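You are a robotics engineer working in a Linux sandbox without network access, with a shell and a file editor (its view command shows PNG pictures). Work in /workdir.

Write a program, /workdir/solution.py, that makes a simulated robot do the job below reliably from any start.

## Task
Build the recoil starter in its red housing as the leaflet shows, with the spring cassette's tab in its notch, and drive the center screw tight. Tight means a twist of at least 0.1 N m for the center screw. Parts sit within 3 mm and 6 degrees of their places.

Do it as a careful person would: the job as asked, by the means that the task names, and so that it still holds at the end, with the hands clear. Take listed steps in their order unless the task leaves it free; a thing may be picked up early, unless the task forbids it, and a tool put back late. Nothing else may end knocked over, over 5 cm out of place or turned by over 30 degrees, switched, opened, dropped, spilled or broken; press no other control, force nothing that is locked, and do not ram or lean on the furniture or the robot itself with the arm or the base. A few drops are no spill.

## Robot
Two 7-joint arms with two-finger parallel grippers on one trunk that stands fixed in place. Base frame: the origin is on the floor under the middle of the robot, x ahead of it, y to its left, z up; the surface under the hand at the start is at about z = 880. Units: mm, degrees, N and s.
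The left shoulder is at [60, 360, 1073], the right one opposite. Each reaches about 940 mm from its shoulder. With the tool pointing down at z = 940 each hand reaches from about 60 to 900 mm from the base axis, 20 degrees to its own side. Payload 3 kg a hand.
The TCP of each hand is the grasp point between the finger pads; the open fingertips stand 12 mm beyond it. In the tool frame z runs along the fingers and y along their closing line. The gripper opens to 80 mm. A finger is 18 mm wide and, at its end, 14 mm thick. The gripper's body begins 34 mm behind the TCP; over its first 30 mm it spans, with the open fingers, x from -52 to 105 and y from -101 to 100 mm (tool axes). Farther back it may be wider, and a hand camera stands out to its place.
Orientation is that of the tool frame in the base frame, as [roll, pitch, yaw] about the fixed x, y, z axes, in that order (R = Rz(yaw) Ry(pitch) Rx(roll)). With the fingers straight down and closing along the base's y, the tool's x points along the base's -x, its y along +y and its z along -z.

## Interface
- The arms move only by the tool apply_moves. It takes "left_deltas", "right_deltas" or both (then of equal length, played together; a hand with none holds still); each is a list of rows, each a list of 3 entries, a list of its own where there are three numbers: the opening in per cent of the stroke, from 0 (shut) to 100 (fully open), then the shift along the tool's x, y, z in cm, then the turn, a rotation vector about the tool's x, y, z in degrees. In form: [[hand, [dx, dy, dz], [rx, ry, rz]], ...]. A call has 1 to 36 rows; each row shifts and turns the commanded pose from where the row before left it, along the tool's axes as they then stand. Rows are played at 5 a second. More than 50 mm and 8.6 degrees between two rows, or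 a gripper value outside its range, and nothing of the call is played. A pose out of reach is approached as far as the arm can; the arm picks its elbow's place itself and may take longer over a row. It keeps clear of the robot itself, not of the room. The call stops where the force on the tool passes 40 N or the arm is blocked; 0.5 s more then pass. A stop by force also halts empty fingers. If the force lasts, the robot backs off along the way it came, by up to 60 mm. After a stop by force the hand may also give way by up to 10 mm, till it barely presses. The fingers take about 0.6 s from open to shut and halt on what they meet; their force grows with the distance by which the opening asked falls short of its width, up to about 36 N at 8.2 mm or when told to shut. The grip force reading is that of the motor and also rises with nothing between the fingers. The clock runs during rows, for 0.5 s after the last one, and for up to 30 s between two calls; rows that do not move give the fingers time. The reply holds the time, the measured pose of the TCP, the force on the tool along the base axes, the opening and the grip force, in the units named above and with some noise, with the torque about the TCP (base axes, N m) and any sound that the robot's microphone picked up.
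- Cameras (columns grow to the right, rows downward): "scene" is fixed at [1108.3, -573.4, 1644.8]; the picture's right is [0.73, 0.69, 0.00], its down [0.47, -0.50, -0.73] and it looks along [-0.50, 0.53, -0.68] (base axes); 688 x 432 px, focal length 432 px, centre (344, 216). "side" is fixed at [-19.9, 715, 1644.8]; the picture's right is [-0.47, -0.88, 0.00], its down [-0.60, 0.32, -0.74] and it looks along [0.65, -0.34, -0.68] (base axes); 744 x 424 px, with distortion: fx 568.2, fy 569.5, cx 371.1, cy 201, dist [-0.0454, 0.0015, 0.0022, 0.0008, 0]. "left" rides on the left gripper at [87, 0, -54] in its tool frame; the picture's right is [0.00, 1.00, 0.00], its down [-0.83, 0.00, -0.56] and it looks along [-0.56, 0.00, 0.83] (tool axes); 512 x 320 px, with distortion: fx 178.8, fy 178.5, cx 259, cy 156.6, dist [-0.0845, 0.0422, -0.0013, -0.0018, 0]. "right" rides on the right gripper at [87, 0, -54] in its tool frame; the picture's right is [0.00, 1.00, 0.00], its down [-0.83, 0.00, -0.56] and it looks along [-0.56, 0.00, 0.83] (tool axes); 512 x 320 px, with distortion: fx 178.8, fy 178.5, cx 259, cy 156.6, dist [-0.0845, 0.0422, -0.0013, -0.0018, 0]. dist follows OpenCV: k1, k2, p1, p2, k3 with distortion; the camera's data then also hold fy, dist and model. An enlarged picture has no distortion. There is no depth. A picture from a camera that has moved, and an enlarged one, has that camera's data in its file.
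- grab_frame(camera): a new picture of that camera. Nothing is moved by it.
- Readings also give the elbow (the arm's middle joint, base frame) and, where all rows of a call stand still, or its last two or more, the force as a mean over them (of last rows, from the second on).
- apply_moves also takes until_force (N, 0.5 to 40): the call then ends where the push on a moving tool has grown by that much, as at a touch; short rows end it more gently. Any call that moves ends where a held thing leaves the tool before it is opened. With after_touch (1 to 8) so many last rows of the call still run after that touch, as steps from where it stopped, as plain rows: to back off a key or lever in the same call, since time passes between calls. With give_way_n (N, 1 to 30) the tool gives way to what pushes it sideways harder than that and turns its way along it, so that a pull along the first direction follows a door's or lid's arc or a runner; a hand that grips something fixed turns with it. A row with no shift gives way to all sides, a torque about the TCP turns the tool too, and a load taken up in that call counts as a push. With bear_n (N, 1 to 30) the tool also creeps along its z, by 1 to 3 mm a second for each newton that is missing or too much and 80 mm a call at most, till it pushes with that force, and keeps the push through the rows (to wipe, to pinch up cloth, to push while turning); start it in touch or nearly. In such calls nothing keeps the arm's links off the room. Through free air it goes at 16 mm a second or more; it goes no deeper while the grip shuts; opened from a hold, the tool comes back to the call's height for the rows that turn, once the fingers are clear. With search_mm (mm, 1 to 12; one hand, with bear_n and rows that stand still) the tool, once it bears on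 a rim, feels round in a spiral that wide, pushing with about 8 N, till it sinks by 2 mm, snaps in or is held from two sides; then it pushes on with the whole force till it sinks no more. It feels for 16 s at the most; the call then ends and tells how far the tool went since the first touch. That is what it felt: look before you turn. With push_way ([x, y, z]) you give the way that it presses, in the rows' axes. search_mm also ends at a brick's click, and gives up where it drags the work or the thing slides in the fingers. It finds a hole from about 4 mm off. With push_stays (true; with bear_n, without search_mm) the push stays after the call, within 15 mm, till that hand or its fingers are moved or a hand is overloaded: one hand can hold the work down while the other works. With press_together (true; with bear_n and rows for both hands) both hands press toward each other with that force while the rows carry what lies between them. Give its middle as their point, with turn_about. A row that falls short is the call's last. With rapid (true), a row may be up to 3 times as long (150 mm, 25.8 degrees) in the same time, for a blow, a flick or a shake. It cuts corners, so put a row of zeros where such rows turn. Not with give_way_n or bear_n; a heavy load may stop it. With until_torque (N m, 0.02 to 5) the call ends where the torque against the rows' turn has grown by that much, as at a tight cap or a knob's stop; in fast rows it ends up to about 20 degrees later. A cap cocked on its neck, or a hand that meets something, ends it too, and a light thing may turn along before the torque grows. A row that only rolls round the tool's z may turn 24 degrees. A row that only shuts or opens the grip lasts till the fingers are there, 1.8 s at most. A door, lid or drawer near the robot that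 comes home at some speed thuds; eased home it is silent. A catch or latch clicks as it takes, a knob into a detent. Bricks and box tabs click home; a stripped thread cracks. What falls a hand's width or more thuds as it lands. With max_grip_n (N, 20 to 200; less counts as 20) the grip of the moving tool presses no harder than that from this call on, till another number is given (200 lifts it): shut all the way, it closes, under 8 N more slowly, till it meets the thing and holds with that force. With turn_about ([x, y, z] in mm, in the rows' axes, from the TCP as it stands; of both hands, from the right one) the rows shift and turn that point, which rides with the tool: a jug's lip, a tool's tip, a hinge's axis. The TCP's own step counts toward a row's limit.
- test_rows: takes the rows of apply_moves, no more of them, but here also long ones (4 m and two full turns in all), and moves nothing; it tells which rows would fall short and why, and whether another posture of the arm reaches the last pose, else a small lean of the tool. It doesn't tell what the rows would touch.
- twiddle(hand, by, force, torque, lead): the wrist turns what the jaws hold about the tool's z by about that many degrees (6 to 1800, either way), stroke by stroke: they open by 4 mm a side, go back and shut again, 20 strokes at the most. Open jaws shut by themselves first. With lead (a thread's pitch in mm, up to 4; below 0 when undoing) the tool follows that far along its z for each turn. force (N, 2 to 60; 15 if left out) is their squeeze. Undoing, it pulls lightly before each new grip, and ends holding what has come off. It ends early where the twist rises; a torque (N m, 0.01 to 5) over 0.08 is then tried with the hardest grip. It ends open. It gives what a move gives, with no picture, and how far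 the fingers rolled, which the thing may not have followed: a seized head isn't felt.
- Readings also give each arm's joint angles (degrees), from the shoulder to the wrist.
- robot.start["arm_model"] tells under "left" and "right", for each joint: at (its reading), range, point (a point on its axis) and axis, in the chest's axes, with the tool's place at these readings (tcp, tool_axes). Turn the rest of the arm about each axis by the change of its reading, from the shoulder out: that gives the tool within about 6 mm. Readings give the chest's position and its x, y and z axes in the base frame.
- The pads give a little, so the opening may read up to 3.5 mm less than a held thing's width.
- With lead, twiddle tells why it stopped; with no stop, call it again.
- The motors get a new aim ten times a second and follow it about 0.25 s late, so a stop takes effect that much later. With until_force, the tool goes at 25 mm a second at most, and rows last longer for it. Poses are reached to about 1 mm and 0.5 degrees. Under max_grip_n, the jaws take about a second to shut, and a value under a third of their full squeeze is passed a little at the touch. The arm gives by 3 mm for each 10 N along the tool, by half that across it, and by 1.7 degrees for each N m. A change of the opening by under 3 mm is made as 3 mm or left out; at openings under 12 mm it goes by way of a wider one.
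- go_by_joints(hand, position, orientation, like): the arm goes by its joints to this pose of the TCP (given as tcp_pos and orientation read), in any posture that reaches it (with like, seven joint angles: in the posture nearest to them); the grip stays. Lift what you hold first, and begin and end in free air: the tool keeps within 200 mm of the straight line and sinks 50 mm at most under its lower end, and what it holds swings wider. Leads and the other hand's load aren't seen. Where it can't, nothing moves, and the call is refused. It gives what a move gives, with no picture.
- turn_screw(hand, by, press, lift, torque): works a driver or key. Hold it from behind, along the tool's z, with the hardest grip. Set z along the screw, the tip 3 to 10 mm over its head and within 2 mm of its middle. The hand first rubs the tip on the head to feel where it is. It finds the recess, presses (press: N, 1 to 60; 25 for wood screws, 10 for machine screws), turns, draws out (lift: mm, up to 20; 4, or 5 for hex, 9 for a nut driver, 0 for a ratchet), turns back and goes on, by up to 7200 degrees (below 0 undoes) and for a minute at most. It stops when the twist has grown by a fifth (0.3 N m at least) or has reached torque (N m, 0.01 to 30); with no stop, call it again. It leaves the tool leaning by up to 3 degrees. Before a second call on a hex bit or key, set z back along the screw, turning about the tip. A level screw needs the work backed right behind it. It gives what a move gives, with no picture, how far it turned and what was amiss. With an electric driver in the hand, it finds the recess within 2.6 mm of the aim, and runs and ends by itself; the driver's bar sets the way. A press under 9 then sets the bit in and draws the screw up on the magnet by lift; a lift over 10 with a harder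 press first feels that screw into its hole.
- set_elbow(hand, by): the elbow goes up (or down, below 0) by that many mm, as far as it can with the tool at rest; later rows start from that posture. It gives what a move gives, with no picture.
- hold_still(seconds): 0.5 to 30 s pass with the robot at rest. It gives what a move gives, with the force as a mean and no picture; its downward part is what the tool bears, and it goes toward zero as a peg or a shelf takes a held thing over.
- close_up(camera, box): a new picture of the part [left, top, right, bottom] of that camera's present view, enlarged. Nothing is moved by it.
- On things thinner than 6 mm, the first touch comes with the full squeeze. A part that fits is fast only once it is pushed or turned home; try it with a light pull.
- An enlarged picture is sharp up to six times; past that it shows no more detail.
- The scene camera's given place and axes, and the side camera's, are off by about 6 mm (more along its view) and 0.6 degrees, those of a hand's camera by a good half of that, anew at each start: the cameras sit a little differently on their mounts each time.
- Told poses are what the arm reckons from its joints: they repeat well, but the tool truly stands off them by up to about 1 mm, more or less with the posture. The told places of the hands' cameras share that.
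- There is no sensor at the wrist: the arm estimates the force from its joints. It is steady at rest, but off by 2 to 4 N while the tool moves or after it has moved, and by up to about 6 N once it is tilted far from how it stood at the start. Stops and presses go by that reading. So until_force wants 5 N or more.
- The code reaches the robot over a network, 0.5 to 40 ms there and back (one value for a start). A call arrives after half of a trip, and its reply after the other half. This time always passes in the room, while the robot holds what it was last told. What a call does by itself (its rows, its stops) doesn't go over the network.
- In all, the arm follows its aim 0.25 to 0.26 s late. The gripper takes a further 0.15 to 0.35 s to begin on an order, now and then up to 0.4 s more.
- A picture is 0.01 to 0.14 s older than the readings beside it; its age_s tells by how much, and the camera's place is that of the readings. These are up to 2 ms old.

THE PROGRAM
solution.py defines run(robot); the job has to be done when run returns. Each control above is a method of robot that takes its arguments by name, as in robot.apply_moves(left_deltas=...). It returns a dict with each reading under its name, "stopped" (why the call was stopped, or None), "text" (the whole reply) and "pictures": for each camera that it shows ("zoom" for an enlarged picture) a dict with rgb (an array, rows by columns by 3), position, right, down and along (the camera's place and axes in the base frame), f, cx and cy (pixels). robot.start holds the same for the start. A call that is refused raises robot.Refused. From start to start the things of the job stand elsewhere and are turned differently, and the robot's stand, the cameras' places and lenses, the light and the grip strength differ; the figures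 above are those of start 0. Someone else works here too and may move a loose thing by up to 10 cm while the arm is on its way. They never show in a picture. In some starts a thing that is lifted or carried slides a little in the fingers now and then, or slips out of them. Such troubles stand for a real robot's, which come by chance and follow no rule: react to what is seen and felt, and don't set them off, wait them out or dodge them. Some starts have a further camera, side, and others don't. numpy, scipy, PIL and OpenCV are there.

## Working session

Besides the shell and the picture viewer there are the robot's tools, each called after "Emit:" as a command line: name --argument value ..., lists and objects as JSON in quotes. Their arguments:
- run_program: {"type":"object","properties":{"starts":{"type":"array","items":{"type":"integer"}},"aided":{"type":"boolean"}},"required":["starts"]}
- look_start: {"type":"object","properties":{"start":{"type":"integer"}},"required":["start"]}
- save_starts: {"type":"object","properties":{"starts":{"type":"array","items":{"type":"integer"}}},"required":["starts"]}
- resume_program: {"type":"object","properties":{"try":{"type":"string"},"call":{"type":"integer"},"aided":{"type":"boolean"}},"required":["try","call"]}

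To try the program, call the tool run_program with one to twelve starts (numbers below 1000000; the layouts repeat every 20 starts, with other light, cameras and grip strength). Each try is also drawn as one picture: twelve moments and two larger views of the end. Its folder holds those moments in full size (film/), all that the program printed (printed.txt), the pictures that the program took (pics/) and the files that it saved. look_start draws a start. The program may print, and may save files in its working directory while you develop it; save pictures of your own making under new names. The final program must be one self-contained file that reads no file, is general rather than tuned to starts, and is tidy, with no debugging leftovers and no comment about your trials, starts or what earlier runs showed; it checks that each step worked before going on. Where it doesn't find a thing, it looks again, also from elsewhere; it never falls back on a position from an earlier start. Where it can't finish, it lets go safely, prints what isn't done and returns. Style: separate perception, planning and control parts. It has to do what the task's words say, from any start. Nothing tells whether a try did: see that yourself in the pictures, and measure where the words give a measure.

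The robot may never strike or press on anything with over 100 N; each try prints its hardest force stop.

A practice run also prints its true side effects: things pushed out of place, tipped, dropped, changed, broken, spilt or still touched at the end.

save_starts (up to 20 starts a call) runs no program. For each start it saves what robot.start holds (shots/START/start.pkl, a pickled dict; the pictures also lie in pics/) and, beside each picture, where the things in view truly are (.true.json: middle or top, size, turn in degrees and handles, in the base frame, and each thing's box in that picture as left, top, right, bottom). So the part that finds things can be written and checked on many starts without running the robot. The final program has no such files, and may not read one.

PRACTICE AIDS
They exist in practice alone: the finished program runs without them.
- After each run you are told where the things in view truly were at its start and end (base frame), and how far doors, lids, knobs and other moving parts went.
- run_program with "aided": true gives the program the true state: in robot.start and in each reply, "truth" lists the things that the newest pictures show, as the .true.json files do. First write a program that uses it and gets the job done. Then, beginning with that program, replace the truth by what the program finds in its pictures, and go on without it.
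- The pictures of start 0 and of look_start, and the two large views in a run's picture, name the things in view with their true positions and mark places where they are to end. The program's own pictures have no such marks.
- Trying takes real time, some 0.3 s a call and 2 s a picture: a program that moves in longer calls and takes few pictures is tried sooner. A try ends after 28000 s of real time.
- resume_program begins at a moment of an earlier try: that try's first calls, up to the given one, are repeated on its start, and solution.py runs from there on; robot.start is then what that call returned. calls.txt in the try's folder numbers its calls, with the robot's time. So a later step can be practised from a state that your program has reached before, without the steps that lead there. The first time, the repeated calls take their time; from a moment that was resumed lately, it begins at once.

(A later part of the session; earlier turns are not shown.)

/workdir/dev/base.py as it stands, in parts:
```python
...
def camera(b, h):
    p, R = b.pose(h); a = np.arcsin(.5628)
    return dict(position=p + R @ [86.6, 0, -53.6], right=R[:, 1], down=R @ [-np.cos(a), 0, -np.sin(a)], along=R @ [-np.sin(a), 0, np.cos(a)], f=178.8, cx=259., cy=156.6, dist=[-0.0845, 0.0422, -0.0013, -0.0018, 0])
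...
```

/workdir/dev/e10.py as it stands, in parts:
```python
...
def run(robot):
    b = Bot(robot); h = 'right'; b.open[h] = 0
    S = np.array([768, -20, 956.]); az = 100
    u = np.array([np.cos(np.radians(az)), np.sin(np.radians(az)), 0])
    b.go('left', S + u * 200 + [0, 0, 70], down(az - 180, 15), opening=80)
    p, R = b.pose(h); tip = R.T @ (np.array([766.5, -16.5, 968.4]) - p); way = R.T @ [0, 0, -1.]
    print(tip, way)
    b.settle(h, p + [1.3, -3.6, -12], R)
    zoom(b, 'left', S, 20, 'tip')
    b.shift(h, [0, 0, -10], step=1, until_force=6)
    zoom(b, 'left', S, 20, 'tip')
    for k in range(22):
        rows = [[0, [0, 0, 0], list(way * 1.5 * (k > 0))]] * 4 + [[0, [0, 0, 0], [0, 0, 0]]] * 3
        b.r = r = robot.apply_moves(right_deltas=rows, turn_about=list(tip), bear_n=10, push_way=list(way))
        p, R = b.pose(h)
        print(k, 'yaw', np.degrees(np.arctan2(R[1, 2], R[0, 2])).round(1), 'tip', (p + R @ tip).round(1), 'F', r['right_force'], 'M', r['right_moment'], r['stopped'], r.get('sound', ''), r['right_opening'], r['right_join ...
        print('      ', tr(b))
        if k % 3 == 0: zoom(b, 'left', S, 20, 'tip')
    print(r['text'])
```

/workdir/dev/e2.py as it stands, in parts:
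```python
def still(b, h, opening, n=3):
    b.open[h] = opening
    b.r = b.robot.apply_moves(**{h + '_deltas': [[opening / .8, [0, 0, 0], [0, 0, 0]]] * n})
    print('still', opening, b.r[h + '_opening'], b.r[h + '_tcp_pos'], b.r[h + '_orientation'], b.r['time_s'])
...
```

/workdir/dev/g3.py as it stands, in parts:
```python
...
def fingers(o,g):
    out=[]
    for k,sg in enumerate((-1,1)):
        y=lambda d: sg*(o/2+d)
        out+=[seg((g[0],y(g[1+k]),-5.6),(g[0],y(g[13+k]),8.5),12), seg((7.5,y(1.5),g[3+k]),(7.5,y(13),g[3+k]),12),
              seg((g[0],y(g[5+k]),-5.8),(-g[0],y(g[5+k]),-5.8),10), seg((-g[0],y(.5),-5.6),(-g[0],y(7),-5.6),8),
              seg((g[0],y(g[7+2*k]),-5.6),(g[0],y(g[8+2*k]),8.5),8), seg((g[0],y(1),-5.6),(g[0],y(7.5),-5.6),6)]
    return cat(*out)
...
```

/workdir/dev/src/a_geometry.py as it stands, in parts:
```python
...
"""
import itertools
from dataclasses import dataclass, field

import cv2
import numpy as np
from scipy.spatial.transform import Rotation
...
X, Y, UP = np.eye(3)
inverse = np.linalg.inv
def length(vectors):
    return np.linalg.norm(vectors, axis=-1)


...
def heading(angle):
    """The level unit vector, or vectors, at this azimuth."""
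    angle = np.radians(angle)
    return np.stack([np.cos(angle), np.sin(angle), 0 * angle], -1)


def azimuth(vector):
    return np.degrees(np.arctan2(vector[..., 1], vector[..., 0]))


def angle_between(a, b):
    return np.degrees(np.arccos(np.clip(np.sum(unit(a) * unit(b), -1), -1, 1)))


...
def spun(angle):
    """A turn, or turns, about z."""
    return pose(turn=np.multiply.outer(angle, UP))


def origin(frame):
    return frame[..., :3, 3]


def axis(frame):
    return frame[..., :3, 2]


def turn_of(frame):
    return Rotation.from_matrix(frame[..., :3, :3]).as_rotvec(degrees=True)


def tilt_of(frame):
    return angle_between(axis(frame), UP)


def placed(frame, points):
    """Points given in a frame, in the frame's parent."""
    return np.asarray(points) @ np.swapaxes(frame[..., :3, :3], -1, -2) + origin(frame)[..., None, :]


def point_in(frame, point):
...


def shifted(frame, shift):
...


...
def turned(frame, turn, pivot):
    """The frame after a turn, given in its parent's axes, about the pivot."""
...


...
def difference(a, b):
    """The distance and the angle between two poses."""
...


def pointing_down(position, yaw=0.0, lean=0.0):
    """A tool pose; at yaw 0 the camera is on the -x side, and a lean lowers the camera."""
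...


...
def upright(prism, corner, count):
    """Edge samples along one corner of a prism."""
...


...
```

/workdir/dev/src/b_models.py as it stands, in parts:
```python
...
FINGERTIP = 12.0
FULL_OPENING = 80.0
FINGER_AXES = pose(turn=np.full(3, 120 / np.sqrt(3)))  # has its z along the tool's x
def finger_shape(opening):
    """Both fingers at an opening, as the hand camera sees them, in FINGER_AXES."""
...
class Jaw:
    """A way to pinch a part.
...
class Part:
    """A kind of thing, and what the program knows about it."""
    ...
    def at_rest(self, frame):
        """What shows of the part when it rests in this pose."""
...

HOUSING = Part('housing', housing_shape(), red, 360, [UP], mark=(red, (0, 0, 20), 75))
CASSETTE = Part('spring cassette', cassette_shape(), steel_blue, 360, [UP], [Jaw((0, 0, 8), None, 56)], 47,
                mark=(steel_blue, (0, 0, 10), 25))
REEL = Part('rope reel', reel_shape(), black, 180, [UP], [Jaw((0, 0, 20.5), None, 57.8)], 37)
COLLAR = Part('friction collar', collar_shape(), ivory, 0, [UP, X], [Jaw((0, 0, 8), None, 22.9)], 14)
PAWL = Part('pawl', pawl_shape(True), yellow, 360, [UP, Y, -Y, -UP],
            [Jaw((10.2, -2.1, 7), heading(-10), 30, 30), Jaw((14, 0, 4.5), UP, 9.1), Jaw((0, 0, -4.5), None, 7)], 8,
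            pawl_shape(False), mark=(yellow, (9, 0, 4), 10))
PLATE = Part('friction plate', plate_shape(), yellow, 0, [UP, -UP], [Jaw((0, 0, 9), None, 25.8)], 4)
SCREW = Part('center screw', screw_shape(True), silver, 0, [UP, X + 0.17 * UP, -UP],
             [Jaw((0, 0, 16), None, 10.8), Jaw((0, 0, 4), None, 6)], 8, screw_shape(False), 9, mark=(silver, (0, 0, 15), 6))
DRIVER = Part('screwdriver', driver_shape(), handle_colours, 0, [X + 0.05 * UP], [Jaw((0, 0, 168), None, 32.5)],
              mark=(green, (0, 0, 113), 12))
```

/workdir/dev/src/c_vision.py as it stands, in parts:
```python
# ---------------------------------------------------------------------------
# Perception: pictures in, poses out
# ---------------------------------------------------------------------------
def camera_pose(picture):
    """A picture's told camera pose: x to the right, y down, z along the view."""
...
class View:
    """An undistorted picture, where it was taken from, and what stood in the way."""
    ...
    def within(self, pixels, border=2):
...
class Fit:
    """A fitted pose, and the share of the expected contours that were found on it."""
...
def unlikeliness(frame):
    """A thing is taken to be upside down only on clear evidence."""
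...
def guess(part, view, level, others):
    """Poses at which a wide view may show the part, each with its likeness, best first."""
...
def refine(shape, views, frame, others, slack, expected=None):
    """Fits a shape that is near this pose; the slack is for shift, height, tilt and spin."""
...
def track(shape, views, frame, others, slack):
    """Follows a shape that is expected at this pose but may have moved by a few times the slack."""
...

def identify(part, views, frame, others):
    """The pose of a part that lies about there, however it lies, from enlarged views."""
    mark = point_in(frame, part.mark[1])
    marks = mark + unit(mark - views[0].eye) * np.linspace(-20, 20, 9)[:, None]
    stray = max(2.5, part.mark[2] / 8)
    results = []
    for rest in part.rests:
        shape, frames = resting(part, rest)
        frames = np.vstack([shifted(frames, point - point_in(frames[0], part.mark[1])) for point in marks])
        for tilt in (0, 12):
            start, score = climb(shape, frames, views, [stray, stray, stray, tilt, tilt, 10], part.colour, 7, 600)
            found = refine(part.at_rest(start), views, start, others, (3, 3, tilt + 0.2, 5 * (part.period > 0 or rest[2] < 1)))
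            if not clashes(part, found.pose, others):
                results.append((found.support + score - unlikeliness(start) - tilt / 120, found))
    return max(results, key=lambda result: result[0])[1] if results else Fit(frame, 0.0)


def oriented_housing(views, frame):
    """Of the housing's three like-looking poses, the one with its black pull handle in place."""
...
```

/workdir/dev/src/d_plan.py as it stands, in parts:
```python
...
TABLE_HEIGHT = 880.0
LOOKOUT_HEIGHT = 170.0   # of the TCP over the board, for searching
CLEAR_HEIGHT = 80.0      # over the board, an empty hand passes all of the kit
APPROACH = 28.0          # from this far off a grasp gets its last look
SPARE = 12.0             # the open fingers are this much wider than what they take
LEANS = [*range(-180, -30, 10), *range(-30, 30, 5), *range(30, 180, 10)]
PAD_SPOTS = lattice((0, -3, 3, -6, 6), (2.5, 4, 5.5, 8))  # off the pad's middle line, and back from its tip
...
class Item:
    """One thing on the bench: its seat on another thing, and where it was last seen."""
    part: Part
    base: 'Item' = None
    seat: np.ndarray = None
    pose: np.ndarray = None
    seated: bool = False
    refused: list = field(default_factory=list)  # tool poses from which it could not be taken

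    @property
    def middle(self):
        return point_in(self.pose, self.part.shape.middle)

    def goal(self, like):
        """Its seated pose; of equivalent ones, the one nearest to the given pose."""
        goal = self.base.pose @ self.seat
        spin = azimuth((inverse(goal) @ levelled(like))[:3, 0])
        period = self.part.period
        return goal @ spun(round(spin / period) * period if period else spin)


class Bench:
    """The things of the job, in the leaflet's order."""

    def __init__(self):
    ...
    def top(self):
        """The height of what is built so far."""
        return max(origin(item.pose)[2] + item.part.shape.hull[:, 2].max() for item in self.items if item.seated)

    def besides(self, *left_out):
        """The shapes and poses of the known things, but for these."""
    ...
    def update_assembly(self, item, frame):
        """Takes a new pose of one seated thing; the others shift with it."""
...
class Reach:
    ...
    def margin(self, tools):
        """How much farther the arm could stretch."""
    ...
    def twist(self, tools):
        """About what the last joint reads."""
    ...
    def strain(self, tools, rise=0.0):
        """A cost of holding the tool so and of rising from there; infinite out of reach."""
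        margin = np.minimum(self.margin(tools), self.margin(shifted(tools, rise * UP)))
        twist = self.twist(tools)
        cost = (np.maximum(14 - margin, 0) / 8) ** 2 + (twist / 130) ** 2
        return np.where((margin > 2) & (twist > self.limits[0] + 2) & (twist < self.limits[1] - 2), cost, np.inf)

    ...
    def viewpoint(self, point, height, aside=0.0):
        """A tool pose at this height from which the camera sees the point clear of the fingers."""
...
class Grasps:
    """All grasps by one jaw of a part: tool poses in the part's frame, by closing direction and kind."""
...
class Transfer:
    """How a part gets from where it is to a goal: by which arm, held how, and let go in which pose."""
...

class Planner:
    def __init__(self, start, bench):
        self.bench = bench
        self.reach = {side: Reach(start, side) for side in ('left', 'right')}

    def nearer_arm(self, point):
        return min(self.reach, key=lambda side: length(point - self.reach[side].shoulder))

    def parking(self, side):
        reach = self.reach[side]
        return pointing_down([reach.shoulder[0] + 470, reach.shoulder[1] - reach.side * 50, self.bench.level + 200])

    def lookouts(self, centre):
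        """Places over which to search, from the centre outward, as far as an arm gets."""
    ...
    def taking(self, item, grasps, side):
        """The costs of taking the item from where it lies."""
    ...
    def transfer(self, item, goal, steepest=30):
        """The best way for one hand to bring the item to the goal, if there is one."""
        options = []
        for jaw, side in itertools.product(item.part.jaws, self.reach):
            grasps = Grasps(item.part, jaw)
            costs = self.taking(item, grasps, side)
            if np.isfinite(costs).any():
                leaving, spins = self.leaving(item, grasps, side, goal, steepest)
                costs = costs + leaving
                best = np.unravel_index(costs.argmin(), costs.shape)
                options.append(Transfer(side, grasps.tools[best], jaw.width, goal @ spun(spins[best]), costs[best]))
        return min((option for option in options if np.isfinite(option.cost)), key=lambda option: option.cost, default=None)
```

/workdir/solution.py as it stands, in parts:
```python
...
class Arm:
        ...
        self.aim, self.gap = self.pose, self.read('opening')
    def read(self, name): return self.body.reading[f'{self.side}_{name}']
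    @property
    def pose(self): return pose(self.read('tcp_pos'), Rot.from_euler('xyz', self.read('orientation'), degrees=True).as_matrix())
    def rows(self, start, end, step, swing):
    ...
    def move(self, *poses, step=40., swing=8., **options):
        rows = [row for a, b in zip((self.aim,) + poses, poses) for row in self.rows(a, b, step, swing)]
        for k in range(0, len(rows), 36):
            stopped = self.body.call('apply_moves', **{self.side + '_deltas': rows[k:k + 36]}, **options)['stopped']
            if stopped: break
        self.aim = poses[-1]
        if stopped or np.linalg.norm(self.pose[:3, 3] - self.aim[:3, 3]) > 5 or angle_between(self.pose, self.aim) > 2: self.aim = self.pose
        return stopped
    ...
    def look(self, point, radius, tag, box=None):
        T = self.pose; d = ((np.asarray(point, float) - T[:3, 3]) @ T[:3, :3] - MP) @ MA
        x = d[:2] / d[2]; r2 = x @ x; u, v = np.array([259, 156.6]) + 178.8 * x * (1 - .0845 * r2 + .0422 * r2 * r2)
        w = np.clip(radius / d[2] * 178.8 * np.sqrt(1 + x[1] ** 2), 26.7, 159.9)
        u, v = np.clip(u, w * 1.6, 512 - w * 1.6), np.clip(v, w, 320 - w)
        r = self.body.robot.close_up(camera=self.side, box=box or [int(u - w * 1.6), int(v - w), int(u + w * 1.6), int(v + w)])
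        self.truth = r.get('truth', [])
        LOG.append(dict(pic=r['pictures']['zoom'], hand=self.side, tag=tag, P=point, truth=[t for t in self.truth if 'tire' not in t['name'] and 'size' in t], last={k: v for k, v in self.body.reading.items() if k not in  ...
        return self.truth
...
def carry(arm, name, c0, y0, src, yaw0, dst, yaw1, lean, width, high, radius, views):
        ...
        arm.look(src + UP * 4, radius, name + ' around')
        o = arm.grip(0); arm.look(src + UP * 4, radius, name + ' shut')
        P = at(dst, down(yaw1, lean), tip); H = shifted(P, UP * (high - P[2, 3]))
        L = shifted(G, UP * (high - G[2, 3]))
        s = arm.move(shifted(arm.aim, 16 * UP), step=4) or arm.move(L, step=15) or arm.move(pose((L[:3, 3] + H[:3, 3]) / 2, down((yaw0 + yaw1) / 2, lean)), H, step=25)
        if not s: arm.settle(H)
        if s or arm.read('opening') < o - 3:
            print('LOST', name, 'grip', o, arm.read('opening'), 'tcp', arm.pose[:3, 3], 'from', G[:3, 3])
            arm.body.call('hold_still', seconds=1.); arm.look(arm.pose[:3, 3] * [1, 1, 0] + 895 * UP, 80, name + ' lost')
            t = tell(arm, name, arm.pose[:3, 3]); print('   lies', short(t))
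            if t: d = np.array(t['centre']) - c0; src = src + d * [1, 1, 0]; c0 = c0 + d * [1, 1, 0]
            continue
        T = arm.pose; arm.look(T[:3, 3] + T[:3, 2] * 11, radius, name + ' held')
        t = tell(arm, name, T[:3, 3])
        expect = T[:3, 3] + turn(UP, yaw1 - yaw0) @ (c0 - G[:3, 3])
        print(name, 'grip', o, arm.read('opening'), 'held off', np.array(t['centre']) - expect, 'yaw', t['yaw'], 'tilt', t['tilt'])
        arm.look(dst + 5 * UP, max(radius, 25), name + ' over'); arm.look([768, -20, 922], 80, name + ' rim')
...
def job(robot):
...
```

```bash
cd /workdir && cat > dev/src/e_control.py <<'EOF'


# ---------------------------------------------------------------------------
# Control: the arms, and the steps of the job
# ---------------------------------------------------------------------------

ATTEMPTS = 6
LIKELY = 0.3     # a wide view's likeness that is worth a closer look
CERTAIN = 0.5    # the support at which a fitted pose is believed
PECKS = np.vstack([np.zeros(3), 0.7 * heading(np.array([0, 120, 240])), 1.3 * heading(np.array([60, 180, 300]))])


class Setback(Exception):
    """Something went wrong that another attempt may mend."""


class Unfinished(Exception):
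    """The job cannot go on."""


class Body:
    """The robot, with the newest of each of its readings."""

    def __init__(self, robot):
        self.robot, self.readings = robot, dict(robot.start)

    def call(self, control, **arguments):
        try:
            reply = getattr(self.robot, control)(**arguments)
        except self.robot.Refused as refusal:
            raise Setback(f'{control} was refused: {refusal}') from refusal
        self.readings.update(reply)
        return reply


@dataclass
class Hold:
    """What a hand holds: its pose in the tool frame, the opening on it, and where it came from."""
    item: Item
    frame: np.ndarray
    opening: float
    source: np.ndarray


class Arm:
    """One arm with its gripper and its camera."""

    def __init__(self, body, side):
        self.body, self.side = body, side
        self.lens = body.robot.start['pictures'][side]
        self.told_mount = inverse(self.pose) @ camera_pose(self.lens)
        self.mount, self.white = self.told_mount, None
        self.aim, self.gap, self.hold = self.pose, self.opening, None

    def reading(self, name):
        return self.body.readings[f'{self.side}_{name}']

    @property
    def pose(self):
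        turn = Rotation.from_euler('xyz', self.reading('orientation'), degrees=True)
        return pose(self.reading('tcp_pos'), turn.as_rotvec(degrees=True))

    @property
    def opening(self):
        return self.reading('opening')

    def row(self, shift=(0, 0, 0), turn=(0, 0, 0)):
        return [float(min(100, 100 * self.gap / FULL_OPENING)), [float(v) / 10 for v in shift], [float(v) for v in turn]]

    def play(self, rows, **options):
        """Plays rows and tells why they stopped, if they did; a lost load is a setback."""
        reply = self.body.call('apply_moves', **{f'{self.side}_deltas': rows}, **options)
        stopped = reply['stopped']
        if stopped or 'out of reach' in reply['text'] or 'bear_n' in options:
            self.aim = self.pose
        if self.hold and (self.opening < self.hold.opening - 4 or 'left the tool' in (stopped or '')):
            item, self.hold = self.hold.item, None
            item.pose = None
            item.whereabouts = origin(self.pose)
            raise Setback(f'the {item.part.name} slipped out of the fingers')
        return stopped

    def move(self, *tools, step=40.0, swing=8.0, **options):
        """Goes through these tool poses in straight lines; the step and the swing are per row."""
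        legs = []
        for start, end in zip((self.aim, *tools), tools):
            shift, turn = origin(end) - origin(start), turn_of(inverse(start) @ end)
            count = int(max(length(shift) / step, length(turn) / swing)) + 1
            legs += [shifted(start @ pose(turn=turn * share), shift * share) for share in np.arange(1, count + 1) / count]
        for first in range(0, len(legs), 36):
            chunk = legs[first:first + 36]
            steps = [inverse(start) @ end for start, end in zip([self.aim, *chunk], chunk)]
            self.aim = chunk[-1]
            stopped = self.play([self.row(origin(change), turn_of(change)) for change in steps], **options)
            if stopped:
                return stopped
        return None

    def shift(self, offset, **options):
        return self.move(shifted(self.aim, offset), **options)

    def settle(self, tool, point=FINGERTIP * UP):
        """Goes to a pose and works off the error at one point of the tool.

        Each correction comes with a small rise, which frees the joints' friction.
        """
        self.move(tool, step=12)
        for _ in range(5):
            miss, turn = point_in(tool, point) - point_in(self.pose, point), turn_of(tool @ inverse(self.pose))
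            if length(miss[:2]) < 0.25 and abs(miss[2]) < 0.6 and length(turn) < 0.6:
                break
            better = shifted(turned(self.aim, 0.7 * turn * (length(turn) > 0.3), point_in(self.aim, point)), 0.7 * miss)
            self.move(shifted(better, 3 * UP), better)
        if difference(self.pose, tool)[0] > 3:
            raise Setback(f'the {self.side} hand did not get to its place')
        self.aim = tool

    def grip(self, gap):
        """Opens or shuts the fingers and waits till they stand still."""
        self.gap = gap
        for _ in range(4):
            before = self.opening
            self.play([self.row()] * 3)
            if abs(self.opening - before) < 0.3 or abs(self.opening - gap) < 1:
                break

    def release(self, gap):
        self.hold = None
        self.grip(gap)

    def twiddle(self, turns, lead):
        """Turns what stands between the fingers; tells whether it became too hard."""
        reply = self.body.call('twiddle', hand=self.side, by=float(360 * turns), lead=lead, force=15)
        self.aim, self.gap = self.pose, self.opening
        return 'too hard' in reply['text']

    def torque(self):
        """The twist on the hand about the vertical, as a mean of several readings."""
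        return np.mean([self.body.call('hold_still', seconds=0.5)[f'{self.side}_moment'][2] for _ in range(4)])

    def picture(self, point, radius):
        """An enlarged picture of what is round a point."""
        local = point_in(inverse(self.pose @ self.mount), point)
        flat = np.clip(local[:2] / max(local[2], 20), -1.3, 1.3)
        k1, k2 = self.lens.get('dist', (0, 0))[:2]
        centre = [self.lens['cx'], self.lens['cy']] + self.lens['f'] * flat * (1 + k1 * flat @ flat + k2 * (flat @ flat) ** 2)
        size = np.array(self.lens['rgb'].shape[1::-1])
        half = size / 2 * np.clip(2 * radius * self.lens['f'] * np.hypot(1, flat[1]) / max(local[2], 20) / size[1], 1 / 6, 1)
        centre = np.clip(centre, half, size - half)
        box = [int(round(value)) for value in (*(centre - half), *(centre + half))]
        return self.body.call('close_up', camera=self.side, box=box)['pictures']['zoom']

    def view(self, point, radius):
        picture = self.picture(point, radius)
        tool = camera_pose(picture) @ inverse(self.told_mount)
        return View(picture, tool @ self.mount, self.white, [(finger_shape(self.opening), tool @ FINGER_AXES)])

    def calibrate(self):
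        """Learns from the fingers how the camera sits; tells whether they showed well."""
        pictures, openings = [], []
        for gap, sides in ((76, (-44, 44)), (18, (0,))):
            self.grip(gap)
            pictures += [self.picture(point_in(self.pose, (0, side, 2)), 16.5) for side in sides]
            openings += [self.opening] * len(sides)
        self.mount, self.white, support = calibrate(pictures, openings, self.told_mount)
        self.gap = FULL_OPENING
        return support > CERTAIN


class Crew:
    """Both arms, on routes over the kit and out of each other's way."""

    def __init__(self, robot):
        self.body, self.bench = Body(robot), Bench()
        self.planner = Planner(robot.start, self.bench)
        self.arms = {side: Arm(self.body, side) for side in self.planner.reach}

    def reach(self, arm):
        return self.planner.reach[arm.side]

    def other(self, arm):
        return next(other for other in self.arms.values() if other is not arm)

    def nearer(self, point):
        return self.arms[self.planner.nearer_arm(point)]

    def travel(self, arm, tool, alone=True):
        """Rises, crosses over to a tool pose and sinks to it."""
        if alone:
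            self.park(self.other(arm))
        load = placed(arm.hold.frame, arm.hold.item.part.shape.hull) if arm.hold else np.zeros((0, 3))
        route = self.reach(arm).route(arm.aim, tool, self.bench.top + 10, load)
        pace = {'step': 25, 'swing': 5} if arm.hold else {}
        for leg, options in ((route[:1], {'step': 15}), (route[1:-1], pace), (route[-1:], {'step': 10})):
            if difference(arm.aim, leg[-1])[0] + difference(arm.aim, leg[-1])[1] > 1.5 and arm.move(*leg, **options):
                raise Setback(f'the {arm.side} hand met something on its way')

    def park(self, arm):
        place = self.planner.parking(arm.side)
        if difference(arm.aim, place)[0] > 30:
            self.travel(arm, place, alone=False)


class Scout:
    """Moves the cameras about, and keeps the bench's poses up to date."""

    def __init__(self, crew):
        self.crew, self.bench, self.planner = crew, crew.bench, crew.planner

    def calibrate(self):
        for arm in self.crew.arms.values():
            for yaw, lean in ((0, -30), (40, -10), (-40, -10)):
                self.crew.travel(arm, pointing_down(origin(self.planner.parking(arm.side)), yaw, lean), alone=False)
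                if arm.calibrate():
                    break

    def views(self, arm, point, radii, height=CLEAR_HEIGHT + FINGERTIP, asides=(-55, 55)):
        """Views of a point, of each radius, from each side."""
        views = []
        for aside in asides:
            self.crew.travel(arm, self.crew.reach(arm).viewpoint(point, self.bench.level + height, aside))
            views += [arm.view(point, radius) for radius in radii]
        return views

    def overview(self, spot):
        return self.views(self.crew.nearer(spot), spot, [130], LOOKOUT_HEIGHT, [0])[0]

    def examine(self, item, frame):
        """Has a close look at what seems to be the item in this pose; tells whether it is."""
        part, middle = item.part, point_in(frame, item.part.shape.middle)
        views = self.views(self.crew.nearer(middle), middle, [min(part.shape.radius + 15, 115)])
        found = identify(part, views, frame, self.bench.besides(item))
        if found.support < CERTAIN:
            return False
        item.pose = oriented_housing(views, found.pose) if part is HOUSING else found.pose
        return True

    def search(self, item, spots):
        """Looks over these spots until the item is found."""
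        item.pose, dismissed = None, []
        for spot in spots:
            for frame, score in guess(item.part, self.overview(spot), self.bench.level, self.bench.besides(item))[:3]:
                if score > LIKELY and all(difference(frame, other)[0] > 8 for other in dismissed):
                    if self.examine(item, frame):
                        return
                    dismissed.append(frame)
        raise Unfinished(f'the {item.part.name} is nowhere to be seen')

    def locate(self, item):
        """Finds the item where it was last seen, or else round about."""
        if item.pose is not None:
            item.whereabouts = item.middle
            if self.examine(item, item.pose):
                return
        self.search(item, self.planner.lookouts(origin(self.bench.housing.pose) if item.whereabouts is None else item.whereabouts))

    def survey(self):
        """Finds the housing, and roughly all that lies beside it."""
        picture = self.crew.body.robot.start['pictures']['scene']
        hints = guess(HOUSING, View(picture, camera_pose(picture), np.full(3, 200)), TABLE_HEIGHT, [])
        spots = [origin(frame) for frame, _ in hints if self.planner.in_reach(origin(frame))]
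        self.search(self.bench.housing, spots[:2] + self.planner.lookouts(self.planner.straight_ahead))
        views = [self.overview(origin(self.bench.housing.pose) + side * 200 * Y) for side in (1, -1)]
        for item in sorted(self.bench.items[1:], key=lambda item: -item.part.shape.radius):
            guesses = [pair for view in views for pair in guess(item.part, view, self.bench.level, self.bench.besides(item))]
            frame, score = max(guesses, key=lambda pair: pair[1], default=(None, 0))
            item.pose = frame if score > LIKELY else None
        self.bench.share_out_pawls()

    def refit_base(self, item, views, others):
        base = item.base
        found = refine(base.part.shape, views, base.pose, self.bench.besides(base, item) + others, (2, 1.5, 0.4, 2 * (base.part.period > 0)))
        if found.support > 0.3:
            self.bench.update_assembly(base, found.pose)

    def inspect(self, item):
        """Measures an item that was put on its seat, and what it sits on; tells whether it showed there."""
        middle = item.middle
        radii = (item.part.shape.radius + 10, min(item.base.part.shape.radius + 5, 85))
        views = self.views(self.crew.nearer(middle), middle, radii)
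        self.refit_base(item, views, [(item.part.shape, item.pose)])
        found = track(item.part.at_rest(item.pose), views, item.pose, self.bench.besides(item), (1.5, 2, 2, 3 * (item.part.period > 0)))
        item.pose = found.pose
        return found.support > CERTAIN

    def measure_held(self, arm, views, slack):
        item = arm.hold.item
        found = track(item.part.shape, views, arm.pose @ arm.hold.frame, self.bench.besides(item), slack)
        if found.support > 0.3:
            arm.hold.frame = inverse(arm.pose) @ found.pose

    def measure_fit(self, arm):
        """With an item held over its seat, measures both."""
        item = arm.hold.item
        frame = arm.pose @ arm.hold.frame
        views = [arm.view(origin(frame), max(item.part.shape.radius + 8, 22)),
                 arm.view(item.base.middle * [1, 1, 0] + origin(item.goal(frame)) * UP, min(item.base.part.shape.radius + 5, 85))]
        self.measure_held(arm, views, (1.2, 1, 2, 2 * (item.part.period > 0)))
        self.refit_base(item, views, [(item.part.shape, arm.pose @ arm.hold.frame)])

    def measure_bit(self, arm):
        """With the other hand's camera, measures the held driver's tip against the screw's head."""
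        helper, screw = self.crew.other(arm), self.bench.screw
        frame, views = arm.pose @ arm.hold.frame, []
        for tool in self.planner.side_views(helper.side, screw.middle):
            self.crew.travel(helper, tool, alone=False)
            views.append(helper.view(origin(frame) + 8 * UP, 38))
        plate = refine(PLATE.shape, views, self.bench.plate.pose, [(DRIVER.shape, frame)], (2, 2, 0.5, 0))
        bit = track(DRIVER.shape, views, frame, [], (4, 2, 1.5, 0))
        if min(plate.support, bit.support) < 0.25:
            raise Setback('the bit does not show over the screw')
        arm.hold.frame = inverse(arm.pose) @ shifted(bit.pose, origin(self.bench.plate.pose) - origin(plate.pose))


class Builder:
    """The steps of the job."""

    def __init__(self, robot):
        self.crew = Crew(robot)
        self.bench, self.planner, self.scout = self.crew.bench, self.crew.planner, Scout(self.crew)
        self.driver_home = None

    def steps(self):
        """What is to be done, in order: its name and the method that does it."""
        return [('find the kit', self.find_kit),
                *((f'fit the {item.part.name}', partial(self.fit, item)) for item in self.bench.steps),
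                ('run the screw in', self.run_in),
                ('drive the screw tight', self.tighten),
                ('put the screwdriver back', self.put_driver_back)]

    def persist(self, step):
        for _ in range(ATTEMPTS):
            try:
                return step()
            except Setback as setback:
                print(f'Trying again: {setback}.')
                self.let_go()
        raise Unfinished('too many attempts went wrong')

    def let_go(self):
        """Puts back whatever a hand still holds."""
        for arm in self.crew.arms.values():
            if arm.hold:
                with suppress(Setback):
                    self.set_down(arm, arm.hold.source)

    def withdraw(self):
        self.let_go()
        for arm in self.crew.arms.values():
            with suppress(Setback):
                self.crew.park(arm)

    def find_kit(self):
        self.scout.calibrate()
        self.scout.survey()

    def take(self, item, plan):
        """Picks the item up as planned, after a last look at it; returns the arm."""
        arm, part = self.crew.arms[plan.side], item.part
        arm.gap = plan.width + SPARE
        above = shifted(item.pose @ plan.grasp, APPROACH * UP)
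        self.crew.travel(arm, above)
        views = [arm.view(item.middle, min(part.shape.radius + 10, 100))]
        seen = track(part.at_rest(item.pose), views, item.pose, self.bench.besides(item), (1.2, 0.7, 0.5, 2 * (part.period > 0)))
        if seen.support < 0.3 or difference(seen.pose, item.pose)[0] > 4:
            raise Setback(f'the {part.name} is no longer where it was')
        item.pose = seen.pose
        tool = item.pose @ plan.grasp
        arm.settle(shifted(tool, 14 * UP))
        if arm.move(tool, step=2, until_force=8):
            blocked = difference(arm.pose, tool)[0] > 3
            arm.shift((10 if blocked else 1) * UP)
            if blocked:
                item.refused.append(tool)
                raise Setback(f'the fingers did not get round the {part.name}')
        arm.grip(0)
        if not -4 < arm.opening - plan.width < 2:
            arm.grip(plan.width + SPARE)
            item.refused.append(tool)
            raise Setback(f'the fingers did not shut on the {part.name}')
        arm.hold = Hold(item, inverse(arm.pose) @ item.pose, arm.opening, item.pose)
        item.pose, item.seated = None, False
        arm.shift(16 * UP, step=4)
        return arm

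    def release(self, arm):
        """Opens a little and rises off the item."""
        item = arm.hold.item
        item.pose, item.refused = arm.pose @ arm.hold.frame, []
        arm.release(arm.hold.opening + 7)
        arm.shift(15 * UP, step=4)

    def set_down(self, arm, frame):
        tool = frame @ inverse(arm.hold.frame)
        self.crew.travel(arm, shifted(tool, 18 * UP))
        arm.settle(shifted(tool, 14 * UP))
        arm.move(shifted(tool, -4 * UP), step=2, until_force=6)
        self.release(arm)

    def insert(self, arm, goal):
        """Lines the held item up over its seat and pushes it home."""
        item = arm.hold.item
        self.crew.travel(arm, shifted(goal @ inverse(arm.hold.frame), (item.part.entry + 7) * UP))
        for peck in PECKS:
            self.scout.measure_fit(arm)
            goal = item.goal(arm.pose @ arm.hold.frame)
            tool = shifted(goal @ inverse(arm.hold.frame), peck)
            arm.settle(shifted(tool, (item.part.entry + 3) * UP), origin(arm.hold.frame))
            arm.move(shifted(tool, -3.5 * UP), step=1.5, until_force=8)
            if origin(arm.pose @ arm.hold.frame)[2] < origin(goal)[2] + 1.6:
                return
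            arm.move(shifted(tool, (item.part.entry + 7) * UP), step=4)
        raise Setback(f'the {item.part.name} does not go in')

    def fit(self, item):
        """Brings one part to its seat and checks that it sits there."""
        self.scout.locate(item)
        plan = self.planner.transfer(item, item.goal(item.pose))
        if plan is None:
            raise Unfinished(f'the {item.part.name} cannot be taken as it lies')
        arm = self.take(item, plan)
        self.insert(arm, plan.goal)
        self.release(arm)
        item.seated = True
        item.seated = self.scout.inspect(item) and item.sits()
        if not item.seated:
            raise Setback(f'the {item.part.name} does not sit in its place')

    def run_in(self):
        """Turns the screw down with the fingers."""
        arm = self.crew.nearer(self.bench.screw.middle)
        for _ in range(8):
            left = self.bench.thread_left
            tool = self.planner.over_screw(arm.side)
            arm.gap = SCREW.jaws[0].width + 8
            self.crew.travel(arm, shifted(tool, 12 * UP))
            arm.settle(shifted(tool, 7 * UP))
            arm.move(tool, step=2, until_force=8)
            hard = arm.twiddle(min(left / PITCH + 0.7, 3.2), PITCH)
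            arm.shift(12 * UP, step=4)
            self.bench.screw.pose = shifted(self.bench.screw.pose, -min(left, 2.5 * PITCH) * UP)
            if not self.scout.inspect(self.bench.screw):
                raise Setback('the screw does not show in its hole')
            if self.bench.thread_left < (1.0 if hard else 0.3):
                return
        raise Unfinished('the screw does not run in')

    def tighten(self):
        driver = self.bench.driver
        self.scout.locate(driver)
        if self.driver_home is not None:
            self.put_driver_back()
        plan = self.planner.driving()
        if plan is None:
            raise Unfinished('the screwdriver cannot be taken as it lies')
        arm = self.take(driver, plan)
        self.driver_home = arm.hold.source
        for _ in range(8):
            self.stand_on_screw(arm, plan.goal)
            if self.stroke(arm):
                self.crew.park(self.crew.other(arm))
                return
        raise Setback('the screw does not get tight')

    def stand_on_screw(self, arm, goal):
        """Sets the held driver upright, with its tip on the middle of the screw's head."""
        self.crew.travel(arm, shifted(goal @ inverse(arm.hold.frame), 14 * UP), alone=False)
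        for _ in range(4):
            self.scout.measure_bit(arm)
            miss = origin(goal) - origin(arm.pose @ arm.hold.frame)
            arm.settle(shifted(goal @ inverse(arm.hold.frame), 5 * UP), origin(arm.hold.frame))
            if length(miss[:2]) < 1.2:
                break
        arm.shift(-12 * UP, step=1, until_force=6)

    def stroke(self, arm):
        """Turns the driver on under a light push and lifts it off; tells whether the screw was tight."""
        tip, down = origin(arm.hold.frame).tolist(), (-UP @ arm.pose[:3, :3]).tolist()
        pressing = {'turn_about': tip, 'bear_n': 10, 'push_way': down}
        arm.play([arm.row()] * 4, **pressing)
        start = arm.torque()
        for _ in range(round(STROKE / 6)):
            arm.play([arm.row(turn=np.multiply(down, 1.5))] * 4 + [arm.row()] * 2, **pressing)
            if arm.reading('moment')[2] > start + 2 * TIGHT and arm.torque() > start + 2 * TIGHT:
                break
        loaded = arm.torque()
        arm.shift(14 * UP, step=2)
        return loaded - arm.torque() > TIGHT

    def put_driver_back(self):
        driver, home = self.bench.driver, self.driver_home
        for _ in range(3):
            for arm in self.crew.arms.values():
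                if arm.hold:
                    self.set_down(arm, home)
            self.scout.locate(driver)
            if length(driver.middle - point_in(home, DRIVER.shape.middle)) < 15 and angle_between(axis(driver.pose), axis(home)) < 10:
                return
            plan = self.planner.transfer(driver, home)
            if plan is None:
                raise Unfinished('the screwdriver cannot be taken as it lies')
            self.set_down(self.take(driver, plan), plan.goal)
        raise Unfinished('the screwdriver does not stay in its place')


def run(robot):
    builder = Builder(robot)
    steps = builder.steps()
    try:
        while steps:
            builder.persist(steps[0][1])
            del steps[0]
        print('The starter is built and its screw is tight.')
    except Unfinished as reason:
        print(f'Stopped: {reason}. Not done: {", ".join(name for name, _ in steps)}.')
    finally:
        builder.withdraw()
EOF
python - <<'EOF'
import re
p='/workdir/dev/src/a_geometry.py'; s=open(p).read()
s=s.replace("import itertools\nfrom dataclasses import dataclass, field\n","import itertools\nfrom contextlib import suppress\nfrom dataclasses import dataclass, field\nfrom functools import partial\n")
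open(p,'w').write(s)
p='/workdir/dev/src/b_models.py'; s=open(p).read()
s=s.replace("""DRIVER = Part('screwdriver'""","""DRIVER = Part('screwdriver'""")
s+="""
DRIVING_JAW = Jaw((0, 0, 168), None, 32.5, 50)

PLATE_TOP = 10.9
HEAD_UNDERSIDE, HEAD_TOP = 13.7, 17.8
PITCH = 1.0
"""
open(p,'w').write(s)
p='/workdir/dev/src/d_plan.py'; s=open(p).read()
s=s.replace("LEANS = [","STROKE = 96.0            # the driver's turn at one go\nTIGHT = 0.35             # the twist that the screw is seen to bear in the end\nLEANS = [")
s=s.replace("""    seated: bool = False
""","""    seated: bool = False
    whereabouts: np.ndarray = None  # where to begin searching when it is not at its pose
""")
s=s.replace("""        return goal @ spun(round(spin / period) * period if period else spin)
""","""        return goal @ spun(round(spin / period) * period if period else spin)

    def sits(self):
        goal = self.goal(self.pose)
        return length(self.middle - point_in(goal, self.part.shape.middle)) < 2 and difference(goal, self.pose)[1] < 4
""")
s=s.replace("""        return max(origin(item.pose)[2] + item.part.shape.hull[:, 2].max() for item in self.items if item.seated)
""","""        return max((origin(item.pose)[2] + item.part.shape.hull[:, 2].max() for item in self.items
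                    if item.seated and item.pose is not None), default=self.level + CLEAR_HEIGHT)

    @property
    def thread_left(self):
        \"\"\"The gap between the screw's head and the plate.\"\"\"
        return max(0.0, origin(self.screw.pose)[2] + HEAD_UNDERSIDE - origin(self.plate.pose)[2] - PLATE_TOP)

    def share_out_pawls(self):
        \"\"\"The pawl nearer to the housing goes in first.\"\"\"
        poses = sorted((pawl.pose for pawl in self.pawls),
                       key=lambda frame: np.inf if frame is None else difference(frame, self.housing.pose)[0])
        for pawl, frame in zip(self.pawls, poses):
            pawl.pose = frame
""")
s=s.replace("""    def parking(self, side):""","""    def in_reach(self, point):
        return point[0] > 300 and any(reach.margin(pointing_down(point)) > 0 for reach in self.reach.values())

    @property
    def straight_ahead(self):
        return np.mean([reach.shoulder + 0.9 * reach.span * X for reach in self.reach.values()], 0)

    def parking(self, side):""")
s+='''
    def over_screw(self, side):
        """The upright tool pose whose fingertips go round the screw's head."""
        head = point_in(self.bench.screw.pose, (HEAD_UNDERSIDE + 1.3) * UP)
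        return pointing_down(head + FINGERTIP * UP, azimuth(head - self.reach[side].shoulder))

    def driving(self):
        """The best way to take the driver and stand it on the screw, at the start of a stroke."""
        head, options = point_in(self.bench.screw.pose, HEAD_TOP * UP), []
        grasps = Grasps(DRIVER, DRIVING_JAW)
        for side, reach in self.reach.items():
            costs = self.taking(self.bench.driver, grasps, side)
            grasp = grasps.tools[np.unravel_index(costs.argmin(), costs.shape)]
            yaw = azimuth(head - reach.shoulder) - 15 * reach.side + STROKE / 2
            goal = pose(head) @ spun(yaw - azimuth(axis(grasp)))
            strain = reach.strain(goal @ spun([0, -STROKE]) @ grasp, 20).sum()
            options.append(Transfer(side, grasp, DRIVING_JAW.width, goal, costs.min() + strain))
        return cheapest(options)

    def side_views(self, side, point):
        """Two tool poses from which a hand sees a point that the other hand stands over."""
        reach = self.reach[side]
        bearings = azimuth(reach.shoulder - point) - reach.side * np.array([15, 52])
        return [reach.within(pointing_down(point + heading(bearing) * away + 80 * UP, bearing + 180, 12))
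                for bearing, away in zip(bearings, (160, 190))]
'''
s=s.replace("""        return min((option for option in options if np.isfinite(option.cost)), key=lambda option: option.cost, default=None)
""","""        return cheapest(options)
""")
s=s.replace("""class Planner:
""","""def cheapest(options):
    return min((option for option in options if np.isfinite(option.cost)), key=lambda option: option.cost, default=None)


class Planner:
""")
open(p,'w').write(s)
p='/workdir/dev/src/c_vision.py'; s=open(p).read()
s=s.replace("""def identify(part, views, frame, others):""","""def unspun(part, frame):
    \"\"\"Of a round part's equivalent poses, the one with its x uppermost, or ahead when it is upright.\"\"\"
    if part.period:
        return frame
    return frame @ spun(azimuth((UP if 20 < tilt_of(frame) < 160 else X) @ frame[:3, :3]))


def identify(part, views, frame, others):""")
s=s.replace("results.append((found.support + score - unlikeliness(start) - tilt / 120, found))","results.append((found.support + score - unlikeliness(start) - tilt / 120, Fit(unspun(part, found.pose), found.support)))")
open(p,'w').write(s)
EOF
cat > dev/build.sh <<'EOF'
#!/bin/bash
# usage: build.sh [hook files...]
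cd /workdir; cat dev/src/[a-z]_*.py "$@" > solution.py; python -c "import ast;ast.parse(open('solution.py').read())" && wc -l solution.py
EOF
chmod +x dev/build.sh
cat > dev/hooks.py <<'EOF'


# ---- dev hooks ----
import pickle, time, traceback
np.set_printoptions(suppress=True, linewidth=190, precision=1)
LOG = []; EVENTS = []; _STATE = {'t': 0, 'n': 0}
def _v(T): return None if T is None else np.r_[origin(T), turn_of(T)].round(1).tolist()
def note(*a):
    line = f"[{_STATE['n']} {_STATE['t']:.0f}s] " + ' '.join(str(x) for x in a); EVENTS.append(line)
def _wrap(owner, name, after):
    old = getattr(owner, name) if isinstance(owner, type) else owner[name]
    def new(*a, **k):
        t0 = time.process_time()
        r = old(*a, **k); after(r, time.process_time() - t0, *a, **k); return r
    if isinstance(owner, type): setattr(owner, name, new)
    else: owner[name] = new
def _call(r, dt, body, control, **k):
    _STATE['t'] = r.get('time_s', _STATE['t']); _STATE['n'] += 1
    extra = [l[:130] for l in r['text'].split('\n') if not l.startswith(('left_', 'right_', 'chest', 'time_s', 'left joints', 'right joints'))]
    if extra and control != 'close_up': note('   !', control, extra)
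    if control == 'close_up': _STATE['truth'] = [t for t in r.get('truth', []) if 'size' in t]
_wrap(Body, 'call', _call)
def _view(v, dt, arm, point, radius):
    import sys
    f = sys._getframe(2); tags = []
    while f and len(tags) < 8:
        if f.f_code.co_name not in ('new', '<listcomp>', 'views'): tags.append(f.f_code.co_name)
        f = f.f_back
    v.index = len(LOG)
    LOG.append(dict(jpg=cv2.imencode('.png', v.rgb.astype(np.uint8))[1], f=v.focal, centre=v.centre, camera=v.camera, white=v.white, tool=v.blinds[0][1] @ inverse(FINGER_AXES), opening=arm.opening,
                    side=arm.side, tags=tags, truth=_STATE.get('truth'), n=_STATE['n'], point=point, held=arm.hold and (arm.hold.item.part.name, arm.hold.frame)))
_wrap(Arm, 'view', _view)
_NAMES = {id(s): p.name + k for p in (HOUSING, CASSETTE, REEL, COLLAR, PAWL, PLATE, SCREW, DRIVER) for s, k in ((p.shape, ''), (p.standing, '*')) if s}
FITS = []
def _fitnote(kind):
    def after(r, dt, what, views, frame, others, *a, **k):
        import sys
        if kind == 'refine' and sys._getframe(2).f_code.co_name in ('track', 'identify'): return
        name = what.name if isinstance(what, Part) else _NAMES[id(what)]
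        FITS.append(dict(kind=kind, name=name, views=[v.index for v in views], frame=frame, others=[(_NAMES.get(id(s)), f) for s, f in others], args=a, pose=r.pose, support=r.support, caller=sys._getframe(2).f_code.co_name))
        note(f'  #{len(FITS) - 1}', kind, name, sys._getframe(2).f_code.co_name, f'sup {r.support:.2f}', _v(r.pose), 'd', np.r_[origin(r.pose) - origin(frame), turn_of(r.pose @ inverse(frame))], f'{dt:.1f}s')
    return after
for _k in ('identify', 'track', 'refine'): _wrap(globals(), _k, _fitnote(_k))
_wrap(globals(), 'guess', lambda r, dt, part, view, *a: note('  guess', part.name, getattr(view, 'index', 'scene'), [(origin(f).round().tolist(), round(float(tilt_of(f))), round(float(s), 2)) for f, s in r[:3]], f'{dt:.1f}s'))
_wrap(globals(), 'calibrate', lambda r, dt, *a: note('calibrate', f'sup {r[2]:.2f}', r[1], _v(inverse(a[2]) @ r[0]), f'{dt:.1f}s'))
_wrap(Planner, 'transfer', lambda r, dt, pl, item, *a, **k: note('plan', item.part.name, r and (r.side, _v(r.grasp), round(float(r.cost), 1), 'twist', pl.reach[r.side].twist(item.pose @ r.grasp).round(), pl.reach[r.side].twist(r.goal @ r.grasp).round()), f'{dt:.1f}s'))
_wrap(Arm, 'settle', lambda r, dt, arm, tool, point=FINGERTIP * UP: note('    settled', point_in(arm.pose, point) - point_in(tool, point), turn_of(arm.pose @ inverse(tool))))
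_wrap(Arm, 'grip', lambda r, dt, arm, gap: gap == 0 and note('    grip', arm.opening))
_wrap(Arm, 'torque', lambda r, dt, arm: note('    torque', round(r, 2), 'yaw', azimuth(axis(arm.pose)).round(), 'tip', origin(arm.pose @ arm.hold.frame)))
_wrap(Builder, 'insert', lambda r, dt, b, arm, goal: note('INSERTED', arm.hold.item.part.name, origin(arm.pose @ arm.hold.frame) - origin(arm.hold.item.goal(arm.pose @ arm.hold.frame)), arm.reading('force')))
_wrap(Item, 'sits', lambda r, dt, item: note('SITS', item.part.name, r, _v(inverse(item.goal(item.pose)) @ item.pose)))
_print = print
def print(*a): note('PRINT', *a); _print(f"[{_STATE['n']} {_STATE['t']:.0f}s]", *a)
_run = run
def run(robot):
    try: _run(robot)
    except Exception: note(traceback.format_exc()); _print(traceback.format_exc()[-900:])
    finally:
        pickle.dump(dict(views=LOG, fits=FITS), open('log.pkl', 'wb')); open('events.txt', 'w').write('\n'.join(EVENTS) + '\n')
EOF
dev/build.sh dev/hooks.py
cat > /tmp/t1.py <<'EOF'
exec(open('/workdir/dev/lib.py').read())
import time
for k in range(20):
    s=pickle.load(open(f'shots/{k}/start.pkl','rb'))
    b=Bench(); pl=Planner(s,b); p=s['pictures']['scene']; t=time.time()
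    h=guess(HOUSING,View(p,camera_pose(p),np.full(3,200)),TABLE_HEIGHT,[])
    print(k,[(origin(f).round().tolist(),round(float(sc),2)) for f,sc in h if pl.in_reach(origin(f))][:3],len(h),round(time.time()-t,1))
print(pl.straight_ahead, pl.reach['left'].span)
r=pl.reach['right']
for T in (pointing_down([700,-200,950],30,10),pointing_down([700,-200,950],-100,-30)):
    print(difference(r.tool(origin(T),axis(T),r.twist(T)),T), r.twist(T))
EOF
OMP_NUM_THREADS=1 python /tmp/t1.py
```

```text
1663 solution.py
0 [([768.0, -12.0, 879.0], 0.47), ([311.0, -734.0, 875.0], 0.14)] 5 0.4
1 [([757.0, -11.0, 876.0], 0.38), ([620.0, 544.0, 889.0], 0.07)] 6 0.4
2 [([780.0, -32.0, 880.0], 0.51)] 2 0.2
3 [([759.0, -14.0, 882.0], 0.54)] 2 0.2
4 [([783.0, -25.0, 879.0], 0.48), ([653.0, 573.0, 870.0], 0.11)] 9 0.6
5 [([752.0, -0.0, 869.0], 0.42)] 2 0.2
6 [([773.0, -23.0, 880.0], 0.42)] 4 0.3
7 [([762.0, -10.0, 890.0], 0.47)] 1 0.2
8 [([766.0, -3.0, 876.0], 0.44)] 4 0.3
9 [([749.0, -11.0, 880.0], 0.48), ([685.0, -619.0, 874.0], 0.1)] 2 0.2
10 [([753.0, -25.0, 873.0], 0.55)] 2 0.2
11 [([768.0, -24.0, 876.0], 0.48)] 3 0.3
12 [([755.0, -25.0, 886.0], 0.52), ([662.0, 864.0, 886.0], 0.09)] 2 0.2
13 [([780.0, -17.0, 881.0], 0.51)] 2 0.2
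14 [([770.0, -7.0, 881.0], 0.45)] 3 0.2
15 [([763.0, -11.0, 869.0], 0.51)] 2 0.2
16 [([760.0, -17.0, 875.0], 0.52)] 5 0.4
17 [([782.0, 2.0, 883.0], 0.44)] 4 0.3
18 [([774.0, -14.0, 881.0], 0.48)] 3 0.3
19 [([770.0, 0.0, 882.0], 0.5), ([812.0, -443.0, 873.0], 0.11)] 3 0.3
[ 707.28    0.   1073.1 ] 719.3230389381281
(np.float64(0.0), np.float64(6.896313341912143e-15)) -16.741667361411487
(np.float64(0.0), np.float64(6.149222672898889e-15)) 105.85749744533098
```

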